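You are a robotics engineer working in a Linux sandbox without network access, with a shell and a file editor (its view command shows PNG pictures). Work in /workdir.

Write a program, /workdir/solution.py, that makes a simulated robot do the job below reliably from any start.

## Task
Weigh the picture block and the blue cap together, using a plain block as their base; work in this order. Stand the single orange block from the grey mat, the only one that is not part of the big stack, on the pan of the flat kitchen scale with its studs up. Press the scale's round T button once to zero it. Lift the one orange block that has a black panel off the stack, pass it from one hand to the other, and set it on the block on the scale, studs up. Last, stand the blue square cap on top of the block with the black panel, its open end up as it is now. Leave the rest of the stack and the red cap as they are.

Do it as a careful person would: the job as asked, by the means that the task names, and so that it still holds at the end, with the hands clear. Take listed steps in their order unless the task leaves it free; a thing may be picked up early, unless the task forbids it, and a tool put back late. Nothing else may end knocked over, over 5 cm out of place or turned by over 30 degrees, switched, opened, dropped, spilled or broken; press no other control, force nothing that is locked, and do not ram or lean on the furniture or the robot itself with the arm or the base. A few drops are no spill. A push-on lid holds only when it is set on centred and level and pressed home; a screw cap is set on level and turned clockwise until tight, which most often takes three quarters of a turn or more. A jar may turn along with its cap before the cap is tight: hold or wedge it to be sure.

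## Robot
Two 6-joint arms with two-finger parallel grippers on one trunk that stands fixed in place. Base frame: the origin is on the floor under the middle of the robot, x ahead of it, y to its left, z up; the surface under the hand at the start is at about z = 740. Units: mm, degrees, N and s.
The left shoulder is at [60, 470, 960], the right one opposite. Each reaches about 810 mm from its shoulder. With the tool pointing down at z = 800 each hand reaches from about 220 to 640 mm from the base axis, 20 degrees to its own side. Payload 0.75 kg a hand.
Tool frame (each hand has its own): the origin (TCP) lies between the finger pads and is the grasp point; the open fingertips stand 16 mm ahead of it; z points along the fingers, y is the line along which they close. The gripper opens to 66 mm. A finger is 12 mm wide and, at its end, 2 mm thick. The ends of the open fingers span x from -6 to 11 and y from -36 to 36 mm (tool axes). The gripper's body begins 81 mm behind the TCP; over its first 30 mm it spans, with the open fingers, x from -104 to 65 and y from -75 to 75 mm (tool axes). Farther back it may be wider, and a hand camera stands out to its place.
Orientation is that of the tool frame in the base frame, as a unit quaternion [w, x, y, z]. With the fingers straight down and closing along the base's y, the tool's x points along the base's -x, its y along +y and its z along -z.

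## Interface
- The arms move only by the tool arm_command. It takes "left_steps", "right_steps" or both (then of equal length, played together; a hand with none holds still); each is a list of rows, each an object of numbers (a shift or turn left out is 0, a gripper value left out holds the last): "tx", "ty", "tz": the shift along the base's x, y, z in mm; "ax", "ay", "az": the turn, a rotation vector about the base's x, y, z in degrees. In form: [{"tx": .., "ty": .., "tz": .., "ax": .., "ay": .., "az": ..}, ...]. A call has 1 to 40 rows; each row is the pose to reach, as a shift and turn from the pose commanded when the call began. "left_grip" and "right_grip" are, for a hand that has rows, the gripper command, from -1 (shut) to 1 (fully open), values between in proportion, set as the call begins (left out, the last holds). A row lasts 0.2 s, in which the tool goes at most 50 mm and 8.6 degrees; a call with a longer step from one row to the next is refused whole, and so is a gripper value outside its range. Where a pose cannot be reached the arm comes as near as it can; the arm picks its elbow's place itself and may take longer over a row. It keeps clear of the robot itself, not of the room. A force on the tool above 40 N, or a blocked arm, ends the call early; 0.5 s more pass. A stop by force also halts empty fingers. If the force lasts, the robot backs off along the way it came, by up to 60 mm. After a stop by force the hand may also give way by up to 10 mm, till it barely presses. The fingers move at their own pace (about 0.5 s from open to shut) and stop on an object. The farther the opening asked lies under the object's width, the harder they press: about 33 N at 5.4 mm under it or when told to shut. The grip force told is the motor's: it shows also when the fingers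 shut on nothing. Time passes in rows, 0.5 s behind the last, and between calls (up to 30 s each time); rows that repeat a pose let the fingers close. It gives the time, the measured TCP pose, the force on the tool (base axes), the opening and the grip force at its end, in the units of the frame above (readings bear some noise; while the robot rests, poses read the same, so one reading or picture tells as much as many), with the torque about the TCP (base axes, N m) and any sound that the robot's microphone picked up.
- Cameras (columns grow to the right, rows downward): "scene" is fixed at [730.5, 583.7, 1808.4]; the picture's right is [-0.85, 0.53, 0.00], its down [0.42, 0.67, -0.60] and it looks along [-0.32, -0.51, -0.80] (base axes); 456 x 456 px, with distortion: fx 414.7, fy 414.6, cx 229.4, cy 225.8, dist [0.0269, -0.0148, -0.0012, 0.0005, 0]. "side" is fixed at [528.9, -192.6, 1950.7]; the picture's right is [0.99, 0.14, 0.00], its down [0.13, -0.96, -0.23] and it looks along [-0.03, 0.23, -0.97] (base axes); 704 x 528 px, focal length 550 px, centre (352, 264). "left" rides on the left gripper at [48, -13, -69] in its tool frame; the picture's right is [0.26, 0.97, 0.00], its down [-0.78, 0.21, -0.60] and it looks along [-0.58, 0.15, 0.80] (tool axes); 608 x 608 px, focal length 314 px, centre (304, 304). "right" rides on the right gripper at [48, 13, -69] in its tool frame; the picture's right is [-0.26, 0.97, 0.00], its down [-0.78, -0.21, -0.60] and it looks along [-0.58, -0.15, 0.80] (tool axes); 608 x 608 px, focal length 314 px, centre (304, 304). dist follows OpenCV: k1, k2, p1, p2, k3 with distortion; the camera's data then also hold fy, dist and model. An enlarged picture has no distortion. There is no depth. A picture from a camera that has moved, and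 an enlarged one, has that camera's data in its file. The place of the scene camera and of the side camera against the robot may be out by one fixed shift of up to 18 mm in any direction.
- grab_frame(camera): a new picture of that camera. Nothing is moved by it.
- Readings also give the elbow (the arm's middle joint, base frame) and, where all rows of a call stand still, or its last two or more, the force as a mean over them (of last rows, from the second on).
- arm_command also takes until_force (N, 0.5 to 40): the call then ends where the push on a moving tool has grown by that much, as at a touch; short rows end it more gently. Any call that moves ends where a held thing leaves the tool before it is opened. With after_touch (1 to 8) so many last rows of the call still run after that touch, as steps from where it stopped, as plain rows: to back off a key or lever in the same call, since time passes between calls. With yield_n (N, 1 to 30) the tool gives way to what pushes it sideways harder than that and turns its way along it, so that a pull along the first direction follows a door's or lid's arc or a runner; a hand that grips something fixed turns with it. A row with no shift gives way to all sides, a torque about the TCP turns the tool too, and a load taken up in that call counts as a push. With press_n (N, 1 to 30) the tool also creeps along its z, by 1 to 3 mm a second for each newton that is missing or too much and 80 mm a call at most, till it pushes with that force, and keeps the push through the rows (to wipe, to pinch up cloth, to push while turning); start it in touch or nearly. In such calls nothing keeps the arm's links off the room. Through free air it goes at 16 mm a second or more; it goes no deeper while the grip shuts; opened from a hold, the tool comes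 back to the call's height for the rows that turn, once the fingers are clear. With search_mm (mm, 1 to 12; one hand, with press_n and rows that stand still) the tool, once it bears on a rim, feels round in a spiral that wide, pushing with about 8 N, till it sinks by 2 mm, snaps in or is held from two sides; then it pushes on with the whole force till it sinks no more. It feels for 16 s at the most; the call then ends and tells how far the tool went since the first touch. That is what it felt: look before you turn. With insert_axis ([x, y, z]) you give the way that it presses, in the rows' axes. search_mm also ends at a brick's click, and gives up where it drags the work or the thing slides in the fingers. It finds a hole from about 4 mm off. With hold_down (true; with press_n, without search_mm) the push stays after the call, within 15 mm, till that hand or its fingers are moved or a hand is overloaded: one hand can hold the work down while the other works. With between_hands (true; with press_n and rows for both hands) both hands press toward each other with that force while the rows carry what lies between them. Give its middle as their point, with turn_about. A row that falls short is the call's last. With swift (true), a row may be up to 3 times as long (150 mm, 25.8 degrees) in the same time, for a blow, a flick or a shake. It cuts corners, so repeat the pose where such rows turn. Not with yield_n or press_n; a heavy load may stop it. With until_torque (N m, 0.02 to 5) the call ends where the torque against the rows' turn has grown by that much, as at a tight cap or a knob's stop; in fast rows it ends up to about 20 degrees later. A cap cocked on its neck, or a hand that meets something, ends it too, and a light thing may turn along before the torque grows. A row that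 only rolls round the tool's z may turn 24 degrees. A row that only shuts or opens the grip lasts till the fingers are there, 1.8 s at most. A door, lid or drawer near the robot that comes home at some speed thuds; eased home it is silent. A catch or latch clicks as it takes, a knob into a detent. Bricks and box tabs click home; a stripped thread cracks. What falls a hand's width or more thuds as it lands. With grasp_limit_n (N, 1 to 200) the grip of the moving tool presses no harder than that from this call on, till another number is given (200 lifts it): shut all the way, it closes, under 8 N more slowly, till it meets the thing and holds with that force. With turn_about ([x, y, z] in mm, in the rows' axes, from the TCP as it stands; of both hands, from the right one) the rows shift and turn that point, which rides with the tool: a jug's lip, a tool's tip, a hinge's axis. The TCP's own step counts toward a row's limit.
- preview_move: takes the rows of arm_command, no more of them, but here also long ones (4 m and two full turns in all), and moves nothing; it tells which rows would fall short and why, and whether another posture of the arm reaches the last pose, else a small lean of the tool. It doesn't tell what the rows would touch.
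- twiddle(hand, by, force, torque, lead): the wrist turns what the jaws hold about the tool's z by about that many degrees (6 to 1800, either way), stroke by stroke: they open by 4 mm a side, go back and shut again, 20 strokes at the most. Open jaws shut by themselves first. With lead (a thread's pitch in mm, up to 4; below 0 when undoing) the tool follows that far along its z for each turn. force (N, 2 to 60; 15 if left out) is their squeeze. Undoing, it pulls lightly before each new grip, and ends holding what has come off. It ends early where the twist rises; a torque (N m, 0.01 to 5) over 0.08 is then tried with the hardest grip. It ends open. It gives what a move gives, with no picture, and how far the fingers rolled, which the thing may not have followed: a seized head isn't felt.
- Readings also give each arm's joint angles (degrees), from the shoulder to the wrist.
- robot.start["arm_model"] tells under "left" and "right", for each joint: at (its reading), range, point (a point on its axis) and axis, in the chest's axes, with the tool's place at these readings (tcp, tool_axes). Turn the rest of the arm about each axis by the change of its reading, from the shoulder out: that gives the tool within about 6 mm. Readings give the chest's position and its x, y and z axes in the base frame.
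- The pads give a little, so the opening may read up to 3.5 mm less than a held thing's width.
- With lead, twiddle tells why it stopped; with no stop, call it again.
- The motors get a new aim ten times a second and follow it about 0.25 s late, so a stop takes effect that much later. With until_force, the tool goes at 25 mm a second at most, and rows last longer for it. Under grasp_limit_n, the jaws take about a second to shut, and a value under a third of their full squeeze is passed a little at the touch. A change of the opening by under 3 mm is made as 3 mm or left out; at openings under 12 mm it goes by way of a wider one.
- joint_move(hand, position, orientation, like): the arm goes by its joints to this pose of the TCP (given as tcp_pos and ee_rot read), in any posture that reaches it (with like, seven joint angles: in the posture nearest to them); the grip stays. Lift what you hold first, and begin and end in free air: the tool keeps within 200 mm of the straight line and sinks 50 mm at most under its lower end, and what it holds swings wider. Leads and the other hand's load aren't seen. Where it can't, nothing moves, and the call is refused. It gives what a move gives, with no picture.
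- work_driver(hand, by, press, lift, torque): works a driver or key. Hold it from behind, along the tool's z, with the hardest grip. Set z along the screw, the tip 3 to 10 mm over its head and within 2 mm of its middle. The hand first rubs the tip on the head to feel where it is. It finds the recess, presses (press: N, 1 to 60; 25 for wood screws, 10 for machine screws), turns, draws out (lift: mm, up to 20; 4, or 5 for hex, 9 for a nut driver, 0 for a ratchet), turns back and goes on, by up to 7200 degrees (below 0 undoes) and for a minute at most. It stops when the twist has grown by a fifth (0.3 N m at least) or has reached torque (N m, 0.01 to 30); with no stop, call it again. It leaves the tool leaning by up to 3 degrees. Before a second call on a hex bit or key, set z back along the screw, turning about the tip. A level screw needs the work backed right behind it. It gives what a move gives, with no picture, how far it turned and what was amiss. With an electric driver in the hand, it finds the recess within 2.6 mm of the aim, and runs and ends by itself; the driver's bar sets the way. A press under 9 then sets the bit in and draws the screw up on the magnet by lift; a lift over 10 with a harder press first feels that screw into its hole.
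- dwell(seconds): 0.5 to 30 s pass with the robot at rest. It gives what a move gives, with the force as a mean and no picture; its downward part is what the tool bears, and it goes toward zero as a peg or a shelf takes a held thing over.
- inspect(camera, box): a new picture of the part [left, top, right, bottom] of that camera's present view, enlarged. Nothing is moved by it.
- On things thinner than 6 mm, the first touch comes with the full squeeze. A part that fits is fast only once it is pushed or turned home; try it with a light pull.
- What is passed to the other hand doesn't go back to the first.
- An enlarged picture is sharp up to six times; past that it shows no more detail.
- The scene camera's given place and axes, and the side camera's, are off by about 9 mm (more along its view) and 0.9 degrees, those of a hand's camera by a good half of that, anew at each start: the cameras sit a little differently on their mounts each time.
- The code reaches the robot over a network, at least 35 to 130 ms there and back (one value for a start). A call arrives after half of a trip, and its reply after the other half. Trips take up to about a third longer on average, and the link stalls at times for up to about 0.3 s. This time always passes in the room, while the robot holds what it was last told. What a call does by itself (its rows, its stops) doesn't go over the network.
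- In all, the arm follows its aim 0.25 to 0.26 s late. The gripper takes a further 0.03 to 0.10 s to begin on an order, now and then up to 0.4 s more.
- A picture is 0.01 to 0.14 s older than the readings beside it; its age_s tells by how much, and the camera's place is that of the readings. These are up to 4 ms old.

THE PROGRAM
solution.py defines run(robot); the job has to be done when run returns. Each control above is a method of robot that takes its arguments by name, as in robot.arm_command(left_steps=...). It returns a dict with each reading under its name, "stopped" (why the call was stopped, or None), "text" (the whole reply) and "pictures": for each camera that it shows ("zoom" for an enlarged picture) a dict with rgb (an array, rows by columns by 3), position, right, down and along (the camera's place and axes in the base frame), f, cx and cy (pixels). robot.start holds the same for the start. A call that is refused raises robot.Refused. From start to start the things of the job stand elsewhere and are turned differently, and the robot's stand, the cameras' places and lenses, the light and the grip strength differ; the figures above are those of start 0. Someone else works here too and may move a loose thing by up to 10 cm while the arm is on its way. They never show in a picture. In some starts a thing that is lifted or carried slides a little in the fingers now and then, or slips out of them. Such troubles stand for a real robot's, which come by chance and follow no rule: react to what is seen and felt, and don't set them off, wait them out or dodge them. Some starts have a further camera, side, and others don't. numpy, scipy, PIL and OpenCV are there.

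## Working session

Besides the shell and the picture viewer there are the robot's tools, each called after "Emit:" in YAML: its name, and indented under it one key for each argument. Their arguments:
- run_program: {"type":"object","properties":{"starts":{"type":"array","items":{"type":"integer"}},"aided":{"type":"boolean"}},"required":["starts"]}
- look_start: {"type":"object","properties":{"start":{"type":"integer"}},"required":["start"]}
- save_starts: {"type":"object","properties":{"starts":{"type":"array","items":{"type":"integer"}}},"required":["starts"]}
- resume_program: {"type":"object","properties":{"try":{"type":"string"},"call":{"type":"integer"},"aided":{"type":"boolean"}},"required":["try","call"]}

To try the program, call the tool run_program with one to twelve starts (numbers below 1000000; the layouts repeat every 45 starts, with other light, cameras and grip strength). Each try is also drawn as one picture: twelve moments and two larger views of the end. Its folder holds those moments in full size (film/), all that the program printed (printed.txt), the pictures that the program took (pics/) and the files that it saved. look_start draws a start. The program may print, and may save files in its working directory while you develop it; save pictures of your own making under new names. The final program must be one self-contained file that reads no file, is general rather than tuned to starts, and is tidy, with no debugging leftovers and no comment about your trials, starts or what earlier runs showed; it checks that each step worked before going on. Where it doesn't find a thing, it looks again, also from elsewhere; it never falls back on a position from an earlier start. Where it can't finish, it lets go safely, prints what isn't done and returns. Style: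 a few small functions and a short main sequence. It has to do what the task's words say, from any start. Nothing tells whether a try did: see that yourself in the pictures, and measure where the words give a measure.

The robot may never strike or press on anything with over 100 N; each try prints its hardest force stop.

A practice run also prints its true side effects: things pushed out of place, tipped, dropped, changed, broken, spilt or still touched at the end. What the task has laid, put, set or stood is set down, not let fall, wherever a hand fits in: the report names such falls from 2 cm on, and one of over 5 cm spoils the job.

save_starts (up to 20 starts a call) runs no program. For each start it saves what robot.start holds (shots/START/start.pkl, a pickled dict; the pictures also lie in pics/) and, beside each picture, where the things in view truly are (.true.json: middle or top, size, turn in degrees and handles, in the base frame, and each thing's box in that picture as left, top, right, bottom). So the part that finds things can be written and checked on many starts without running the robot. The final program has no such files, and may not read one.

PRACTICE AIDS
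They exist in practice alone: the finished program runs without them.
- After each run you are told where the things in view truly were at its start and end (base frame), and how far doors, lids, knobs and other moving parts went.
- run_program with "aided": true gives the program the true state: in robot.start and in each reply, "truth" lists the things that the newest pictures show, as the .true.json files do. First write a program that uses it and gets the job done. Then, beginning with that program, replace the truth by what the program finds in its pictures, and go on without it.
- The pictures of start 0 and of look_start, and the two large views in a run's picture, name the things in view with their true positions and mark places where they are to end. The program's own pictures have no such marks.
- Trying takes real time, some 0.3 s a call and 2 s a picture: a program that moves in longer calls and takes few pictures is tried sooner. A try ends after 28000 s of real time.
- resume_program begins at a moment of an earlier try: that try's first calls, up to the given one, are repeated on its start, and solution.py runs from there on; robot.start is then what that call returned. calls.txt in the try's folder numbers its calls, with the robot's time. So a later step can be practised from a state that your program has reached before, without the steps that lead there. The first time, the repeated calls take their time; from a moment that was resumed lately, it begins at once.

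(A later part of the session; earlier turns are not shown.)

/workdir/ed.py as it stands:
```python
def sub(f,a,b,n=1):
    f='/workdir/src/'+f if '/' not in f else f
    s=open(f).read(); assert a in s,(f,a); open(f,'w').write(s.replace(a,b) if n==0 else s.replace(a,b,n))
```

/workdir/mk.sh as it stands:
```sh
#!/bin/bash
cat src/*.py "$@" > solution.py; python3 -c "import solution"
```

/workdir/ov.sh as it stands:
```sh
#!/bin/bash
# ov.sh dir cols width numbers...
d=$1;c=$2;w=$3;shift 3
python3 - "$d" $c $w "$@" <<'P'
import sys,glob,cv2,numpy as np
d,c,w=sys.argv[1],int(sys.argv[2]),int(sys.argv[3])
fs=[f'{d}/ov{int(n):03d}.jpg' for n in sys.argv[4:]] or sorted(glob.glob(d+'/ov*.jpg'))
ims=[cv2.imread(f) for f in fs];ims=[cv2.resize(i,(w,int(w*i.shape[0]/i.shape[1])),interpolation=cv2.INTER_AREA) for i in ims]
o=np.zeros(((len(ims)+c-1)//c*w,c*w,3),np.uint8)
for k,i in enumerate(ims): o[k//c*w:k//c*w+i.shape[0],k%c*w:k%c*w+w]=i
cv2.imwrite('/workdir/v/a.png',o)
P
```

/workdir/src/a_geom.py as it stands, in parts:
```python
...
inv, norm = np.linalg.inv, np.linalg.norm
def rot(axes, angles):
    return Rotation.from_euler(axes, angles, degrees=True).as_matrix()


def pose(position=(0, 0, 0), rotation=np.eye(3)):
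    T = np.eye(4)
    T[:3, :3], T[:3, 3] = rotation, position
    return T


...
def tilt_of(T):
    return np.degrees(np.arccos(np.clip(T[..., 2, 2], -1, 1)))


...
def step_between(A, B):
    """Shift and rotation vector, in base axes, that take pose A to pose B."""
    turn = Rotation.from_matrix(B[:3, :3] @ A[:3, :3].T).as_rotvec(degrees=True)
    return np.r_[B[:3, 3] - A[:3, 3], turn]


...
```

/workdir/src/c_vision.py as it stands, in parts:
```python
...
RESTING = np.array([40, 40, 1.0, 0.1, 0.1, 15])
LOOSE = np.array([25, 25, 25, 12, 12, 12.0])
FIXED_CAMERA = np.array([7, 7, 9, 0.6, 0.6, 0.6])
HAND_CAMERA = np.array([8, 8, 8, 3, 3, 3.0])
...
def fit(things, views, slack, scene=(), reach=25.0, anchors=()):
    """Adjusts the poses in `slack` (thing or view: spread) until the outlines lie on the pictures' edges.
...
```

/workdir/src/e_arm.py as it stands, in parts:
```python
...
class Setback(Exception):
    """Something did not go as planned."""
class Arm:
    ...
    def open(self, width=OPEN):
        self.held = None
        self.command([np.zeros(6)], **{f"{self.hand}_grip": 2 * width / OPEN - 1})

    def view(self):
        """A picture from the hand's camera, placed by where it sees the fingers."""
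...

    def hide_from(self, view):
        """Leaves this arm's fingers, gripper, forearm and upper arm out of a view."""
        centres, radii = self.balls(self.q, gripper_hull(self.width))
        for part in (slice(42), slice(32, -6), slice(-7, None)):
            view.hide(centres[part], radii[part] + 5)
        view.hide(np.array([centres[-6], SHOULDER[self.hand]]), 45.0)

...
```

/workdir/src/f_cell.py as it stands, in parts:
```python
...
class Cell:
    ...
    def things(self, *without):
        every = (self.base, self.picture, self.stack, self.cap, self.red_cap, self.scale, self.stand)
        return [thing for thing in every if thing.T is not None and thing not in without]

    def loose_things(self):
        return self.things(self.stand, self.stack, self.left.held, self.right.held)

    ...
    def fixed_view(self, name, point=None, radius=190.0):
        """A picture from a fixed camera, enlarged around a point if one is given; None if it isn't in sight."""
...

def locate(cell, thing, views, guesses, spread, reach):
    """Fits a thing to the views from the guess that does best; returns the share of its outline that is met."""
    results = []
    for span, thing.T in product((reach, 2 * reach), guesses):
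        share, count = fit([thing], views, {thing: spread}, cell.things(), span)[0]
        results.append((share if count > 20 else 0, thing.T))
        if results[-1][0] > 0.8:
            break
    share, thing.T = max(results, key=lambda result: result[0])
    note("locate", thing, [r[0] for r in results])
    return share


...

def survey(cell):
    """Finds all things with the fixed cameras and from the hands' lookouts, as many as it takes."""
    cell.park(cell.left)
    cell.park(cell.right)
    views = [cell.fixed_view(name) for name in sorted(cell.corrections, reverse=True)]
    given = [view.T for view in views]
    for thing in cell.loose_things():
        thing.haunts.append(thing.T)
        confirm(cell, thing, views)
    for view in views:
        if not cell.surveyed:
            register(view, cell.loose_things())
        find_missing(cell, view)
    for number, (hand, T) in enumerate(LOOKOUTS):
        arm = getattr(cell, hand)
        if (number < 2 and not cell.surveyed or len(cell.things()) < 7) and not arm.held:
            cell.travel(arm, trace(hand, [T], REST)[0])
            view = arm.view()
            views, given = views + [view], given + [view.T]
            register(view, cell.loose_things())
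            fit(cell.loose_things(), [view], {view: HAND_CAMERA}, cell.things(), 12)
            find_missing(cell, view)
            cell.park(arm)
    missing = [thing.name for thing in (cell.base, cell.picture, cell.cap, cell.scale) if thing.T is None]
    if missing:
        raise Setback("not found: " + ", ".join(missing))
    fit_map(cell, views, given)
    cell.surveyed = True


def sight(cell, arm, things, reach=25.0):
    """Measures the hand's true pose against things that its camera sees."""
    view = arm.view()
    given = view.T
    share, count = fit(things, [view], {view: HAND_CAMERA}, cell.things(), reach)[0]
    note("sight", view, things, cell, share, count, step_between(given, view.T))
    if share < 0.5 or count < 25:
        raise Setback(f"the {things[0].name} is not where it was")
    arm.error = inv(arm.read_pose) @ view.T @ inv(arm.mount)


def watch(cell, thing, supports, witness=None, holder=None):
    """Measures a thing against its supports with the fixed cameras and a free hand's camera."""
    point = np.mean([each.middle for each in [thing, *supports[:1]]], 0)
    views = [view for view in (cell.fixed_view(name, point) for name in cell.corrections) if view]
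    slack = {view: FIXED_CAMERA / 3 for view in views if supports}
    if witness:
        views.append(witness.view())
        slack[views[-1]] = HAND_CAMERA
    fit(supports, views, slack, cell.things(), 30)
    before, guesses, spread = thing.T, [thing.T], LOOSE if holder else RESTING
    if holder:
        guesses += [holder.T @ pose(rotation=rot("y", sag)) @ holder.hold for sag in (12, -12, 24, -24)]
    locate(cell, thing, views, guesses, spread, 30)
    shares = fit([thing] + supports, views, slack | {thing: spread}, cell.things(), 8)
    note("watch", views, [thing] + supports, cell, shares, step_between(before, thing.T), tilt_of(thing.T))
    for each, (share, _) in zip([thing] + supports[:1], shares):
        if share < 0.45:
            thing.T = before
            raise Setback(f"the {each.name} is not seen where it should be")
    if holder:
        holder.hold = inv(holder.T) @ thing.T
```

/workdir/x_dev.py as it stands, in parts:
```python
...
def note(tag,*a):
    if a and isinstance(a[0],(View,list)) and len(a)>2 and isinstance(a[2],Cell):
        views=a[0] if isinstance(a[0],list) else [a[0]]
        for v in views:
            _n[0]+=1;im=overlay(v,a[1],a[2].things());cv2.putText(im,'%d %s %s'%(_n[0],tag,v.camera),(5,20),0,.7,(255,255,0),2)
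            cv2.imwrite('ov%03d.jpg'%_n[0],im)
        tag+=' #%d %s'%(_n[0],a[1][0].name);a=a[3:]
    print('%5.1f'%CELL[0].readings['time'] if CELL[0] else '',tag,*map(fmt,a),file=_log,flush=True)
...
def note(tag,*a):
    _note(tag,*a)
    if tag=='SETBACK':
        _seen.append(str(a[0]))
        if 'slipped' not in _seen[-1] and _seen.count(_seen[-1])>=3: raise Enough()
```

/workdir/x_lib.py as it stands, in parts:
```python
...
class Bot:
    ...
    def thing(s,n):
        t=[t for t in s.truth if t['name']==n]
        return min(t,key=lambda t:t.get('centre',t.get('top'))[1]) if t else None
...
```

Emit:
run_program:
  starts: [25,0,6,7,8,9]
  aided: true

```text
start 25: the program ran to its end; ended at 319 s after 290 calls; force stops 0; side effects: none; picture: runs/023_start25/film.png
truly, at the start (base frame, mm): block middle [619.0, -177.0, 803.0], turned -137.0 degrees; scale pan top [398.0, 267.0, 758.0], turned -90.0 degrees; scale tare button middle [294.0, 212.0, 759.0], slid to -0.0 (shut 0.0, open 2.0); star block middle [744.0, 383.0, 962.0], turned -93.0 degrees; cap marker middle [257.0, 87.0, 787.0], turned -178.0 degrees
truly, at the end (base frame, mm): block middle [416.0, 238.0, 821.0], turned 171.0 degrees; scale tare button middle [294.0, 212.0, 759.0], slid to -0.0 (shut 0.0, open 2.0); star block middle [415.0, 236.0, 923.0], turned 171.0 degrees; cap marker middle [415.0, 236.0, 1034.0], turned -174.0 degrees
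truly, parts that move: scale tare button slides from 0 (shut) to 2 (open) mm: -0 at the start, -0 to 2 on the way, -0 at the end

start 0: the program ran to its end; ended at 355 s after 341 calls; force stops 0; side effects: none; picture: runs/023_start0/film.png
truly, at the start (base frame, mm): block middle [675.0, -210.0, 803.0], turned 135.0 degrees; scale pan top [398.0, -30.0, 758.0], turned -90.0 degrees; scale tare button middle [294.0, -85.0, 759.0], slid to -0.0 (shut 0.0, open 2.0); star block middle [744.0, 233.0, 962.0], turned -93.0 degrees; cap marker middle [350.0, -236.0, 787.0], turned 116.0 degrees
truly, at the end (base frame, mm): block middle [407.0, -28.0, 821.0], turned -151.0 degrees; scale pan top [398.0, -30.0, 758.0], turned -90.0 degrees; scale tare button middle [294.0, -85.0, 759.0], slid to -0.0 (shut 0.0, open 2.0); star block middle [410.0, -29.0, 923.0], turned -152.0 degrees; cap marker middle [410.0, -29.0, 1034.0], turned 74.0 degrees
truly, parts that move: scale tare button slides from 0 (shut) to 2 (open) mm: -0 at the start, -0 to 2 on the way, -0 at the end
Setback: the plain block does not sit down
Setback: the plain block is not seen where it should be

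start 6: the program ran to its end; ended at 276 s after 236 calls; force stops 0; side effects: none; picture: runs/023_start6/film.png
truly, at the start (base frame, mm): block middle [606.0, -285.0, 803.0], turned 35.0 degrees; scale pan top [348.0, -94.0, 758.0], turned -90.0 degrees; scale tare button middle [244.0, -149.0, 759.0], slid to -0.0 (shut 0.0, open 2.0); star block middle [694.0, 233.0, 962.0], turned -93.0 degrees; cap marker middle [256.0, -272.0, 787.0], turned 67.0 degrees; block middle [702.0, 439.0, 962.0], turned -93.0 degrees
truly, at the end (base frame, mm): block middle [358.0, -95.0, 821.0], turned 20.0 degrees; scale pan top [348.0, -94.0, 758.0], turned -90.0 degrees; scale tare button middle [244.0, -149.0, 759.0], slid to -0.0 (shut 0.0, open 2.0); star block middle [362.0, -95.0, 923.0], turned -160.0 degrees; cap marker middle [360.0, -94.0, 1034.0], turned 170.0 degrees
truly, parts that move: scale tare button slides from 0 (shut) to 2 (open) mm: -0 at the start, -0 to 2 on the way, -0 at the end

start 7: the program ran to its end; ended at 274 s after 262 calls; force stops 0; side effects: none; picture: runs/023_start7/film.png
truly, at the start (base frame, mm): block middle [585.0, -233.0, 803.0], turned 63.0 degrees; scale pan top [398.0, 194.0, 758.0], turned -90.0 degrees; scale tare button middle [294.0, 139.0, 759.0], slid to -0.0 (shut 0.0, open 2.0); star block middle [744.0, 283.0, 962.0], turned -93.0 degrees; cap marker middle [274.0, 20.0, 787.0], turned -160.0 degrees
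truly, at the end (base frame, mm): block middle [409.0, 196.0, 821.0], turned 170.0 degrees; scale tare button middle [294.0, 139.0, 759.0], slid to -0.0 (shut 0.0, open 2.0); star block middle [406.0, 193.0, 923.0], turned 170.0 degrees; cap marker middle [406.0, 194.0, 1034.0], turned 172.0 degrees
truly, parts that move: scale tare button slides from 0 (shut) to 2 (open) mm: -0 at the start, -0 to 2 on the way, -0 at the end

start 8: the program ran to its end; ended at 255 s after 246 calls; force stops 0; side effects: none; picture: runs/023_start8/film.png
truly, at the start (base frame, mm): block middle [667.0, -342.0, 803.0], turned -160.0 degrees; scale pan top [351.0, 0.0, 758.0], turned -90.0 degrees; scale tare button middle [247.0, -55.0, 759.0], slid to -0.0 (shut 0.0, open 2.0); star block middle [744.0, 233.0, 962.0], turned -93.0 degrees; cap marker middle [381.0, -264.0, 787.0], turned -16.0 degrees
truly, at the end (base frame, mm): block middle [360.0, 0.0, 821.0], turned -169.0 degrees; scale tare button middle [247.0, -55.0, 759.0], slid to -0.0 (shut 0.0, open 2.0); star block middle [359.0, 1.0, 923.0], turned -168.0 degrees; cap marker middle [358.0, 5.0, 1034.0], turned 26.0 degrees
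truly, parts that move: scale tare button slides from 0 (shut) to 2 (open) mm: -0 at the start, -0 to 2 on the way, -0 at the end

start 9: the program ran to its end; ended at 339 s after 316 calls; force stops 0; side effects: none; picture: runs/023_start9/film.png
truly, at the start (base frame, mm): block middle [663.0, -336.0, 803.0], turned 27.0 degrees; scale pan top [348.0, -2.0, 758.0], turned -90.0 degrees; scale tare button middle [244.0, -57.0, 759.0], slid to -0.0 (shut 0.0, open 2.0); star block middle [694.0, 183.0, 962.0], turned -93.0 degrees; cap marker middle [295.0, -357.0, 787.0], turned -24.0 degrees
truly, at the end (base frame, mm): block middle [359.0, -2.0, 821.0], turned 21.0 degrees; scale tare button middle [244.0, -57.0, 759.0], slid to -0.0 (shut 0.0, open 2.0); star block middle [360.0, -1.0, 923.0], turned -159.0 degrees; cap marker middle [359.0, -2.0, 1034.0], turned -52.0 degrees
truly, parts that move: scale tare button slides from 0 (shut) to 2 (open) mm: -0 at the start, -0 to 2 on the way, -0 at the end
```

```bash
cd /workdir; grep -v "travel" runs/023_start0/log.txt | cut -c1-190 | head -48; grep "plan\|cpu\|STEP" runs/023_start9/log.txt | cut -c1-130
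```

```text
 28.1 map #4 plain block ((0.99 474) (0.90 279) (0.90 357) (0.95 354) (0.94 547)) ([ 682.3 -207.   739.9] [750.  236.3 898.6] [ 356.7 -232.2  740. ] [397.3 193.6 739.2] [387.7 -26.7 741.3])
 28.1 STEP stand_base
 28.1 plan plain block 3.27 right [  3.3  23.8 114.2 115.8  43.2  39.9] [415.7 -26.7 759.3] False
 35.1 sight #5 plain block 1.00 160 [11.6 -5.1  3.4  2.3 -1.2 -1.6]
 39.8 sight #6 plain block 1.00 143 [ 0.9 -1.1 -0.3  0.1  0.2  0.2]
 45.5 gripped 52.10 32.40 [ 0.4  0.4 -1.  -0.1  0.   0.2] [ 0.9 -0.1  0.2  0.1 -0.2 -0.1]
 47.9 carry 0.41 [ 12.3  34.2  96.1 112.1  32.6  48.8] [26.6 30.5 98.9 81.1 64.2 54.7] 31.67
 53.2 witness 2.19 [ -19.9   15.4  140.  -116.5   62.3  -22.6]
 57.2 locate plain block (0.85)
 57.2 watch #9 plain block ((0.99 287) (0.97 388)) [  4.8 -12.2   1.6  -0.7  -0.4   0.7] 1.50
 57.2 truth plain block (414.00 -39.00 893.00) -169.00 tilt 1 | est [421.2 -36.7 893.7] 100.73 1.50
 60.6 locate plain block (0.63 0.60 0.63 0.53 0.66 0.64 0.64 0.64 0.60 0.64)
 60.6 watch #12 plain block ((0.90 322) (0.97 418)) [ 1.4 -0.4 -0.4 -0.5  0.3 -0.1] 0.52
 60.6 truth plain block (411.00 -29.00 846.00) -170.00 tilt 1 | est [417.5 -26.5 846.8] 99.79 0.52
 63.7 down [ 2.4  1.3  4.6  0.8  0.1 -0.4] (0.60 -0.10 9.50)
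 63.7 locate plain block (0.62 0.45 0.62 0.46 0.62 0.62 0.62 0.62 0.42 0.62)
 63.7 watch #15 plain block ((0.63 228) (0.83 371)) [ 5.   1.6 14.6 -4.8  2.3  0.9] 4.60
 63.7 truth plain block (411.00 -30.00 821.00) -171.00 tilt 0 | est [425.6 -19.5 841.8] 100.52 4.60
 63.7 SETBACK the plain block does not sit down ((block (411.00 -30.00 821.00) -171.00 0) (star block (744.00 233.00 962.00) -93.00 0) (cap marker (350.00 -236.00 787.00) 116.00 0) (cap mark
 71.4 locate picture block (0.86)
 71.4 locate blue cap (0.91)
 71.4 locate red cap (0.90)
 71.4 locate scale (0.94)
 71.4 map #17 picture block ((0.86 195) (0.88 51) (0.90 223) (0.94 277)) ([750.1 236.5 898.6] [ 356.9 -232.5  740.1] [397.4 193.6 739.5] [387.6 -26.1 741.4])
 71.4 STEP stand_base
 71.4 carry 0.60 [27.8 35.4 99.9 85.8 63.2 48.5] [24.8 45.2 79.8 73.7 83.5 50.8] 63.21
 80.5 witness 2.01 [-10.8  40.5  88.6 -75.7  83.8 -51.2]
 84.0 locate plain block (0.60 0.60 0.60 0.60 0.32 0.60 0.60 0.60 0.60 0.59)
 84.0 watch #20 plain block ((0.79 259) (0.91 277)) [ -0.3  -9.6 -21.2   3.4  -1.7  -0.6] 4.79
 84.0 truth plain block (407.00 -41.00 860.00) -151.00 tilt 6 | est [414.5 -37.8 861. ] 119.71 4.79
 89.8 locate plain block (0.58 0.59 0.59 0.29 0.29 0.58 0.58 0.58 0.38 0.58)
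 89.8 watch #23 plain block ((0.75 252) (0.88 249)) [-0.3 -1.1 -0.9 -0.  -0.8  0.2] 0.62
 89.8 truth plain block (407.00 -31.00 846.00) -150.00 tilt 0 | est [415.  -26.9 845.9] 120.34 0.62
 92.8 down [-1.2  0.5 -1.2  0.3 -0.1 -0.2] (-14.80 -7.70 5.50)
 92.8 locate plain block (0.46 0.31 0.46 0.28 0.27 0.44 0.46 0.46 0.33 0.21)
 92.8 watch #26 plain block ((0.46 170) (0.89 270)) [-0.9 -0.5  0.5 -0.2  1.  -0.3] 0.88
 92.8 truth plain block (407.00 -29.00 822.00) -150.00 tilt 0 | est [414.4 -26.  822.2] 119.69 0.88
 98.0 locate plain block (0.57 0.57)
 98.0 watch #29 plain block ((0.64 307) (0.89 278)) [ 1.4  0.8 -0.9  0.   0.   0. ] 0.04
 98.0 truth plain block (407.00 -29.00 821.00) -150.00 tilt 0 | est [414.8 -25.1 822. ] 119.70 0.04
105.6 locate plain block (0.88)
105.6 watch #31 plain block ((0.88 271) (0.97 261)) [-0.1 -0.1 -0.2  0.   0.  -0. ] 0.08
105.6 truth plain block (407.00 -29.00 821.00) -150.00 tilt 0 | est [414.8 -25.2 821.9] 119.69 0.08
105.6 STEP zero_scale
105.6 plan 1.79 [  60.4   18.8   93.4   -2.8   63.5 -118.7]
110.8 sight #32 scale 0.96 124 [-0.4 -1.  -0.8 -0.4 -1.1 -0.9]
114.7 sight #33 scale 0.97 116 [ 4.6 -0.9  0.9 -0.1  0.  -0.5]
121.4 press [-0.9 -0.5  5.1 -0.   0.3 -0. ] (-2.40 -3.10 5.00) False
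 23.9 STEP stand_base
 23.9 plan plain block 2.00 right [  1.6  27.4  69.8  15.4  56.5 -31.9] [355.3  -7.  758.7] False
 93.9 plan plain block 1.19 right [  62.2   10.7   92.4  -22.3   54.7 -132.3] [355.3  -7.  758.7] False
147.5 STEP zero_scale
147.5 plan 2.13 [  66.9   16.3   97.4   -0.6   61.4 -113.3]
173.5 STEP pass_picture
173.5 plan picture block 6.98 left [-44.5  10.2  98.9 -98.7 -40.  -96.1] [540. -30. 790.] False
216.6 plan picture block 1.97 right [  50.4   15.6   89.   -36.2   42.8 -124.4] [356.1  -6.3 860.4] False
240.4 STEP stand_picture
276.9 STEP stand_cap
276.9 plan blue cap 3.15 right [-11.3 -21.4 138.6  34.1  60.2 -93.5] [355.8  -5.1 986.5] False
337.8 cpu 51.78
```

```bash
cd /workdir; ./ov.sh runs/023_start0 3 480 13 14 15 24 25 26;  grep -v "travel" runs/023_start9/log.txt | cut -c1-190 | sed -n '5,26p'
```

```text
 38.5 sight #6 plain block 1.00 69 [ 1.8 -1.  -0.2  0.3  0.1  0.7]
 45.2 gripped 51.50 23.80 [-0.4 -0.9 -0.3 -0.1  0.2 -0.2] [-0.  -1.3 -0.6 -0.2  0.3 -0.4]
 47.6 carry 0.79 [  3.7  42.4  56.3  15.4  55.3 -25.9] [ 59.7  19.3  92.1 -23.9  47.   56.6] 38.55
 58.9 witness 2.05 [ -20.4    9.6  153.  -120.1   65.5  -15.6]
 63.9 locate plain block (0.63 0.28 0.63 0.29 0.56 0.63 0.27 0.63 0.29 0.63)
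 63.9 watch #9 plain block ((0.68 240) (0.63 219)) [-1.8  4.8 -6.2  0.3 -2.2  0.6] 4.36
 63.9 truth plain block (359.00 -4.00 884.00) 20.00 tilt 4 | est [353.5  -5.7 881.4] 110.78 4.36
 66.6 locate plain block (0.41 0.27 0.48 0.29 0.24 0.36 0.29 0.45 0.29 0.43)
 66.6 watch #12 plain block ((0.52 196) (0.63 232)) [ 0.2 -3.7  1.2  0.   0.9  0. ] 0.91
 66.6 truth plain block (360.00 -7.00 848.00) 20.00 tilt 1 | est [356.1 -10.8 848.4] 110.27 0.91
 69.3 locate plain block (0.47 0.21 0.47 0.50 0.22 0.26 0.29 0.48 0.30 0.47)
 69.3 watch #15 plain block ((0.49 176) (0.72 145)) [-37.6 -14.2   4.   -0.8   1.5  -2.2] 2.15
 69.3 truth plain block (360.00 -3.00 847.00) 20.00 tilt 0 | est [319.1 -20.6 851. ] 108.01 2.15
 73.8 locate plain block (0.45 0.45 0.41 0.24 0.39 0.39 0.23 0.40 0.26 0.39)
 73.8 watch #18 plain block ((0.53 189) (0.64 226)) [13.   7.3 -3.4  1.1 -2.  -1. ] 2.05
 73.8 truth plain block (395.00 13.00 846.00) 22.00 tilt 2 | est [366.4  -0.4 844.6] 109.18 2.05
 81.3 down [-1.   0.6 -0.7  0.2 -0.3  0.2] (-2.40 -0.10 7.60)
 81.3 locate plain block (0.50 0.56 0.56 0.56 0.36 0.33 0.15 0.56 0.56 0.56)
 81.3 watch #21 plain block ((0.58 208) (0.67 230)) [24.3  8.6  1.9 -0.   0.6  3.3] 0.33
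 81.3 truth plain block (382.00 7.00 821.00) 23.00 tilt 0 | est [379.    2.1 823.4] 113.91 0.33
 86.0 locate plain block (0.62 0.62)
 86.0 watch #24 plain block ((0.66 296) (0.65 212)) [-0.9  1.1 -0.5 -0.   0.   0.1] 0.02
```

View /workdir/v/a.png

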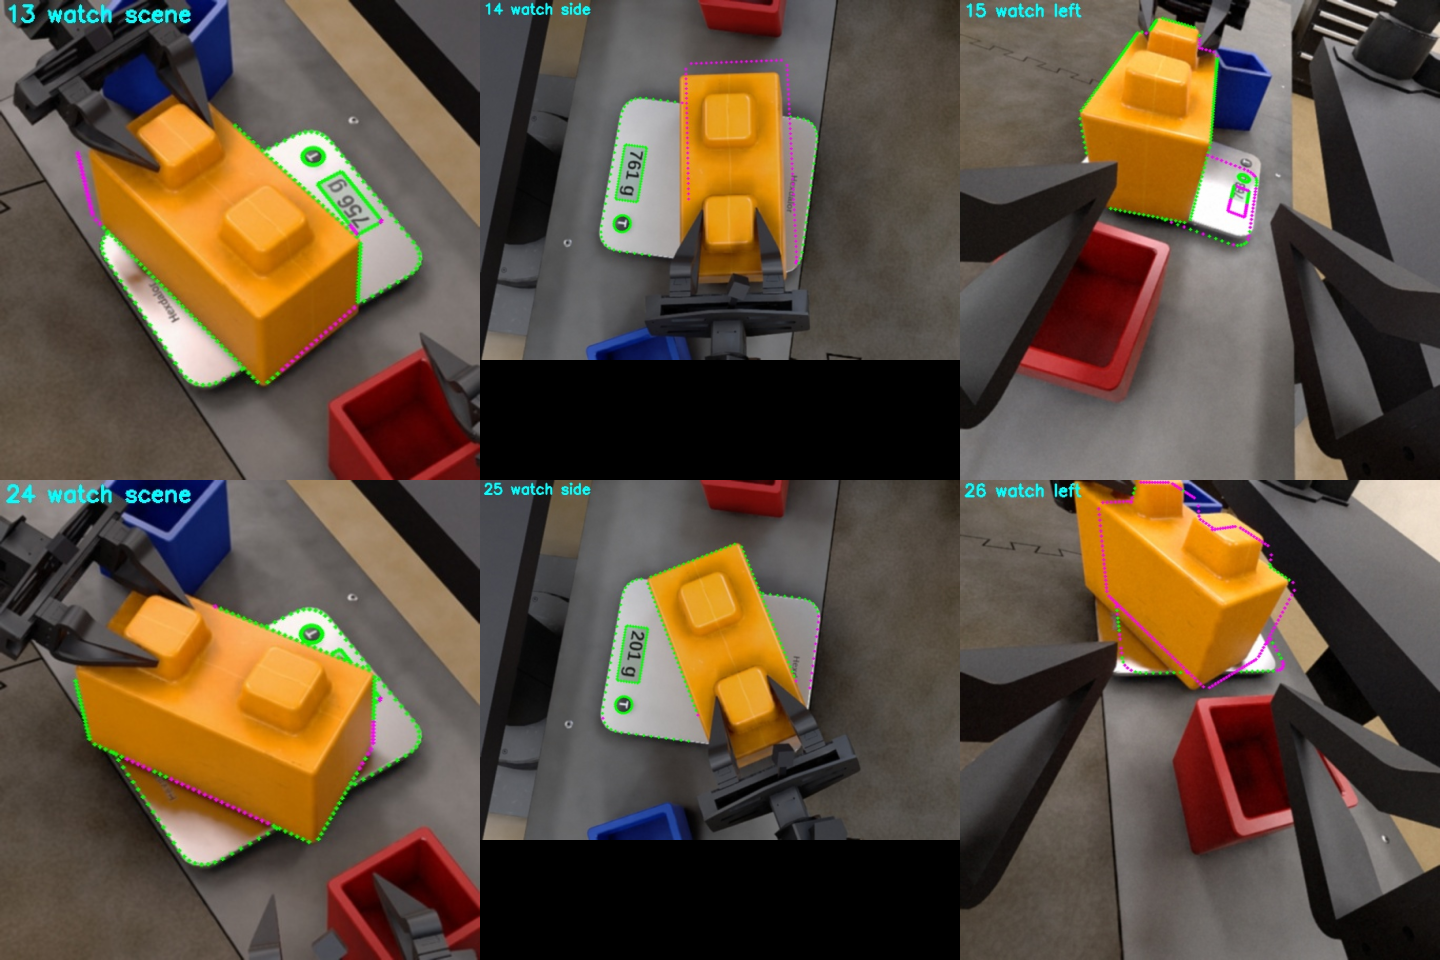

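```bash
cd /workdir; python3 - <<'P'
from ed import sub
s=open('src/f_cell.py').read()
a=s.index('def locate');b=s.index('def survey')
s=s[:a]+'''def locate(cell, things, views, slack, guesses, reach):
    """Fits from the best guess at the first thing's pose; returns the share of each thing's outline that is met."""
    results, given = [], {item: item.T for item in slack}
    for span, guess in product((reach, 2 * reach), guesses):
        for item in slack:
            item.T = guess if item is things[0] else given[item]
        shares = [share * (count > 20) for share, count in fit(things, views, slack, cell.things(), span)]
        results.append((sum(shares[:2]) - 0.05 * bool(results), shares, {item: item.T for item in slack}))
        if shares[0] > 0.75:
            break
    _, shares, poses = max(results, key=lambda result: result[0])
    for item in slack:
        item.T = poses[item]
    note("locate", things[0], [r[1][0] for r in results])
    return shares


def confirm(cell, thing, views):
    """Looks for a thing where it was last or was being taken; its place is unknown if it isn't there."""
    if locate(cell, [thing], views, {thing: RESTING}, thing.haunts[:-4:-1], 12)[0] < 0.6:
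        thing.T = None


'''+s[b:]
a=s.index('def watch')
s=s[:a]+'''def watch(cell, thing, supports, witness=None, holder=None):
    """Measures a thing against its supports with the fixed cameras and a free hand's camera."""
    point = np.mean([each.middle for each in [thing, *supports[:1]]], 0)
    views = [view for view in (cell.fixed_view(name, point) for name in cell.corrections) if view]
    slack = {view: FIXED_CAMERA / 3 for view in views if supports}
    if witness:
        views.append(witness.view())
        slack[views[-1]] = HAND_CAMERA
        fit(cell.loose_things(), views[-1:], {views[-1]: HAND_CAMERA}, cell.things(), 30)
    before, guesses = thing.T, [thing.T]
    if holder:
        guesses += [holder.T @ pose(rotation=rot("y", sag)) @ holder.hold for sag in (12, -12, 24, -24)]
    shares = locate(cell, [thing] + supports, views, slack | {thing: LOOSE if holder else RESTING}, guesses, 30)
    note("watch", views, [thing] + supports, cell, shares, step_between(before, thing.T), tilt_of(thing.T))
    for each, share in zip([thing] + supports[:1], shares):
        if share < 0.45:
            thing.T = before
            raise Setback(f"the {each.name} is not seen where it should be")
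    if witness:
        witness.place_by(views[-1])
    if holder:
        holder.hold = inv(holder.T) @ thing.T
'''
open('src/f_cell.py','w').write(s)
sub('f_cell.py','''    arm.error = inv(arm.read_pose) @ view.T @ inv(arm.mount)
''','''    arm.place_by(view)
''')
sub('e_arm.py','''    def hide_from(''','''    def place_by(self, view):
        """Takes the tool's true pose from its camera's fitted view."""
        self.error = inv(self.read_pose) @ view.T @ inv(self.mount)

    def hide_from(''')
P
cat > x_noside.py <<'P'
_run2=run
def run(robot):
    class P:
        def __getattr__(s,k): return getattr(robot,k)
    p=P();p.start=dict(robot.start);p.start['pictures']={k:v for k,v in robot.start['pictures'].items() if k!='side'}
    global true_things
    true_things=lambda r:robot.grab_frame(camera='side').get('truth',[]) if 'truth' in robot.start else []
    _run2(p)
P
./mk.sh x_dev.py x_noside.py
```

```text
(no output)
```

Emit:
run_program:
  starts: [0,9,10,11,13,14,15,16]
  aided: true

```text
start 0: the program ran to its end; ended at 240 s after 208 calls; force stops 0; side effects: none; picture: runs/024_start0/film.png
truly, at the start (base frame, mm): block middle [675.0, -210.0, 803.0], turned 135.0 degrees; scale pan top [398.0, -30.0, 758.0], turned -90.0 degrees; scale tare button middle [294.0, -85.0, 759.0], slid to -0.0 (shut 0.0, open 2.0); star block middle [744.0, 233.0, 962.0], turned -93.0 degrees; cap marker middle [350.0, -236.0, 787.0], turned 116.0 degrees
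truly, at the end (base frame, mm): block middle [407.0, -28.0, 821.0], turned -169.0 degrees; scale tare button middle [294.0, -85.0, 759.0], slid to -0.0 (shut 0.0, open 2.0); star block middle [408.0, -27.0, 923.0], turned -170.0 degrees; cap marker middle [409.0, -26.0, 1034.0], turned 86.0 degrees
truly, parts that move: scale tare button slides from 0 (shut) to 2 (open) mm: -0 at the start, -0 to 2 on the way, -0 at the end

start 9: the program ran to its end; ended at 273 s after 214 calls; force stops 0; side effects: none; picture: runs/024_start9/film.png
truly, at the start (base frame, mm): block middle [663.0, -336.0, 803.0], turned 27.0 degrees; scale pan top [348.0, -2.0, 758.0], turned -90.0 degrees; scale tare button middle [244.0, -57.0, 759.0], slid to -0.0 (shut 0.0, open 2.0); star block middle [694.0, 183.0, 962.0], turned -93.0 degrees; cap marker middle [295.0, -357.0, 787.0], turned -24.0 degrees
truly, at the end (base frame, mm): block middle [357.0, -1.0, 821.0], turned 21.0 degrees; scale tare button middle [244.0, -57.0, 759.0], slid to -0.0 (shut 0.0, open 2.0); star block middle [355.0, -1.0, 923.0], turned -159.0 degrees; cap marker middle [353.0, 0.0, 1034.0], turned 82.0 degrees
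truly, parts that move: scale tare button slides from 0 (shut) to 2 (open) mm: -0 at the start, -0 to 2 on the way, -0 at the end

start 10: the program ran to its end; ended at 233 s after 192 calls; force stops 0; side effects: none; picture: runs/024_start10/film.png
truly, at the start (base frame, mm): block middle [502.0, -263.0, 803.0], turned 166.0 degrees; scale pan top [348.0, 147.0, 758.0], turned -90.0 degrees; scale tare button middle [244.0, 92.0, 759.0], slid to -0.0 (shut 0.0, open 2.0); star block middle [694.0, 333.0, 962.0], turned -93.0 degrees; cap marker middle [337.0, -74.0, 787.0], turned 160.0 degrees; cap marker middle [340.0, 367.0, 787.0], turned -90.0 degrees; block middle [697.0, 436.0, 962.0], turned -93.0 degrees
truly, at the end (base frame, mm): block middle [360.0, 148.0, 821.0], turned -149.0 degrees; scale tare button middle [244.0, 92.0, 759.0], slid to -0.0 (shut 0.0, open 2.0); star block middle [361.0, 147.0, 923.0], turned -149.0 degrees; cap marker middle [358.0, 148.0, 1034.0], turned 165.0 degrees
truly, parts that move: scale tare button slides from 0 (shut) to 2 (open) mm: -0 at the start, -0 to 2 on the way, -0 at the end

start 11: the program ran to its end; ended at 321 s after 303 calls; force stops 0; side effects: none; picture: runs/024_start11/film.png
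truly, at the start (base frame, mm): block middle [554.0, -173.0, 803.0], turned -9.0 degrees; scale pan top [348.0, 214.0, 758.0], turned -90.0 degrees; scale tare button middle [244.0, 159.0, 759.0], slid to -0.0 (shut 0.0, open 2.0); star block middle [694.0, 283.0, 962.0], turned -93.0 degrees; cap marker middle [372.0, -134.0, 787.0], turned 63.0 degrees
truly, at the end (base frame, mm): block middle [362.0, 215.0, 821.0], turned 1.0 degrees; scale tare button middle [244.0, 159.0, 759.0], slid to -0.0 (shut 0.0, open 2.0); star block middle [363.0, 212.0, 923.0], turned 180.0 degrees; cap marker middle [360.0, 212.0, 1034.0], turned 90.0 degrees
truly, parts that move: scale tare button slides from 0 (shut) to 2 (open) mm: -0 at the start, -0 to 2 on the way, -0 at the end
Setback: the picture block does not sit down

start 13: the program ran to its end; ended at 283 s after 247 calls; force stops 0; side effects: none; picture: runs/024_start13/film.png
truly, at the start (base frame, mm): block middle [624.0, -221.0, 803.0], turned 109.0 degrees; scale pan top [398.0, 178.0, 758.0], turned -90.0 degrees; scale tare button middle [294.0, 123.0, 759.0], slid to -0.0 (shut 0.0, open 2.0); star block middle [744.0, 233.0, 962.0], turned -93.0 degrees; cap marker middle [388.0, -22.0, 787.0], turned -20.0 degrees
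truly, at the end (base frame, mm): block middle [408.0, 180.0, 821.0], turned 180.0 degrees; scale tare button middle [294.0, 123.0, 759.0], slid to -0.0 (shut 0.0, open 2.0); star block middle [407.0, 180.0, 923.0], turned 180.0 degrees; cap marker middle [407.0, 180.0, 1034.0], turned -15.0 degrees
truly, parts that move: scale tare button slides from 0 (shut) to 2 (open) mm: -0 at the start, -0 to 2 on the way, -0 at the end

start 14: the program ran to its end; ended at 246 s after 206 calls; force stops 0; side effects: none; picture: runs/024_start14/film.png
truly, at the start (base frame, mm): block middle [536.0, -259.0, 803.0], turned -85.0 degrees; scale pan top [348.0, -65.0, 758.0], turned -90.0 degrees; scale tare button middle [244.0, -120.0, 759.0], slid to -0.0 (shut 0.0, open 2.0); star block middle [694.0, 233.0, 962.0], turned -93.0 degrees; cap marker middle [242.0, -333.0, 787.0], turned -18.0 degrees
truly, at the end (base frame, mm): block middle [359.0, -64.0, 821.0], turned 10.0 degrees; scale tare button middle [244.0, -120.0, 759.0], slid to -0.0 (shut 0.0, open 2.0); star block middle [359.0, -63.0, 923.0], turned -170.0 degrees; cap marker middle [360.0, -60.0, 1034.0], turned 70.0 degrees
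truly, parts that move: scale tare button slides from 0 (shut) to 2 (open) mm: -0 at the start, -0 to 2 on the way, -0 at the end

start 15: the program ran to its end; ended at 290 s after 239 calls; force stops 0; side effects: none; picture: runs/024_start15/film.png
truly, at the start (base frame, mm): block middle [578.0, -267.0, 803.0], turned -21.0 degrees; scale pan top [398.0, -37.0, 758.0], turned -90.0 degrees; scale tare button middle [294.0, -92.0, 759.0], slid to -0.0 (shut 0.0, open 2.0); star block middle [744.0, 283.0, 962.0], turned -93.0 degrees; cap marker middle [286.0, -380.0, 787.0], turned 162.0 degrees
truly, at the end (base frame, mm): block middle [410.0, -35.0, 821.0], turned 10.0 degrees; scale tare button middle [294.0, -92.0, 759.0], slid to -0.0 (shut 0.0, open 2.0); star block middle [409.0, -35.0, 923.0], turned -170.0 degrees; cap marker middle [408.0, -34.0, 1034.0], turned -66.0 degrees
truly, parts that move: scale tare button slides from 0 (shut) to 2 (open) mm: -0 at the start, -0 to 2 on the way, -0 at the end
Setback: the blue cap is not where it was

start 16: the program ran to its end; ended at 254 s after 209 calls; force stops 0; side effects: none; picture: runs/024_start16/film.png
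truly, at the start (base frame, mm): block middle [670.0, -261.0, 803.0], turned -14.0 degrees; scale pan top [348.0, 185.0, 758.0], turned -90.0 degrees; scale tare button middle [244.0, 130.0, 759.0], slid to -0.0 (shut 0.0, open 2.0); star block middle [694.0, 233.0, 962.0], turned -93.0 degrees; cap marker middle [247.0, -31.0, 787.0], turned -95.0 degrees
truly, at the end (base frame, mm): block middle [361.0, 184.0, 821.0], turned 30.0 degrees; scale tare button middle [244.0, 130.0, 759.0], slid to -0.0 (shut 0.0, open 2.0); star block middle [364.0, 183.0, 923.0], turned -150.0 degrees; cap marker middle [364.0, 180.0, 1034.0], turned -90.0 degrees
truly, parts that move: scale tare button slides from 0 (shut) to 2 (open) mm: -0 at the start, -0 to 2 on the way, -0 at the end
```

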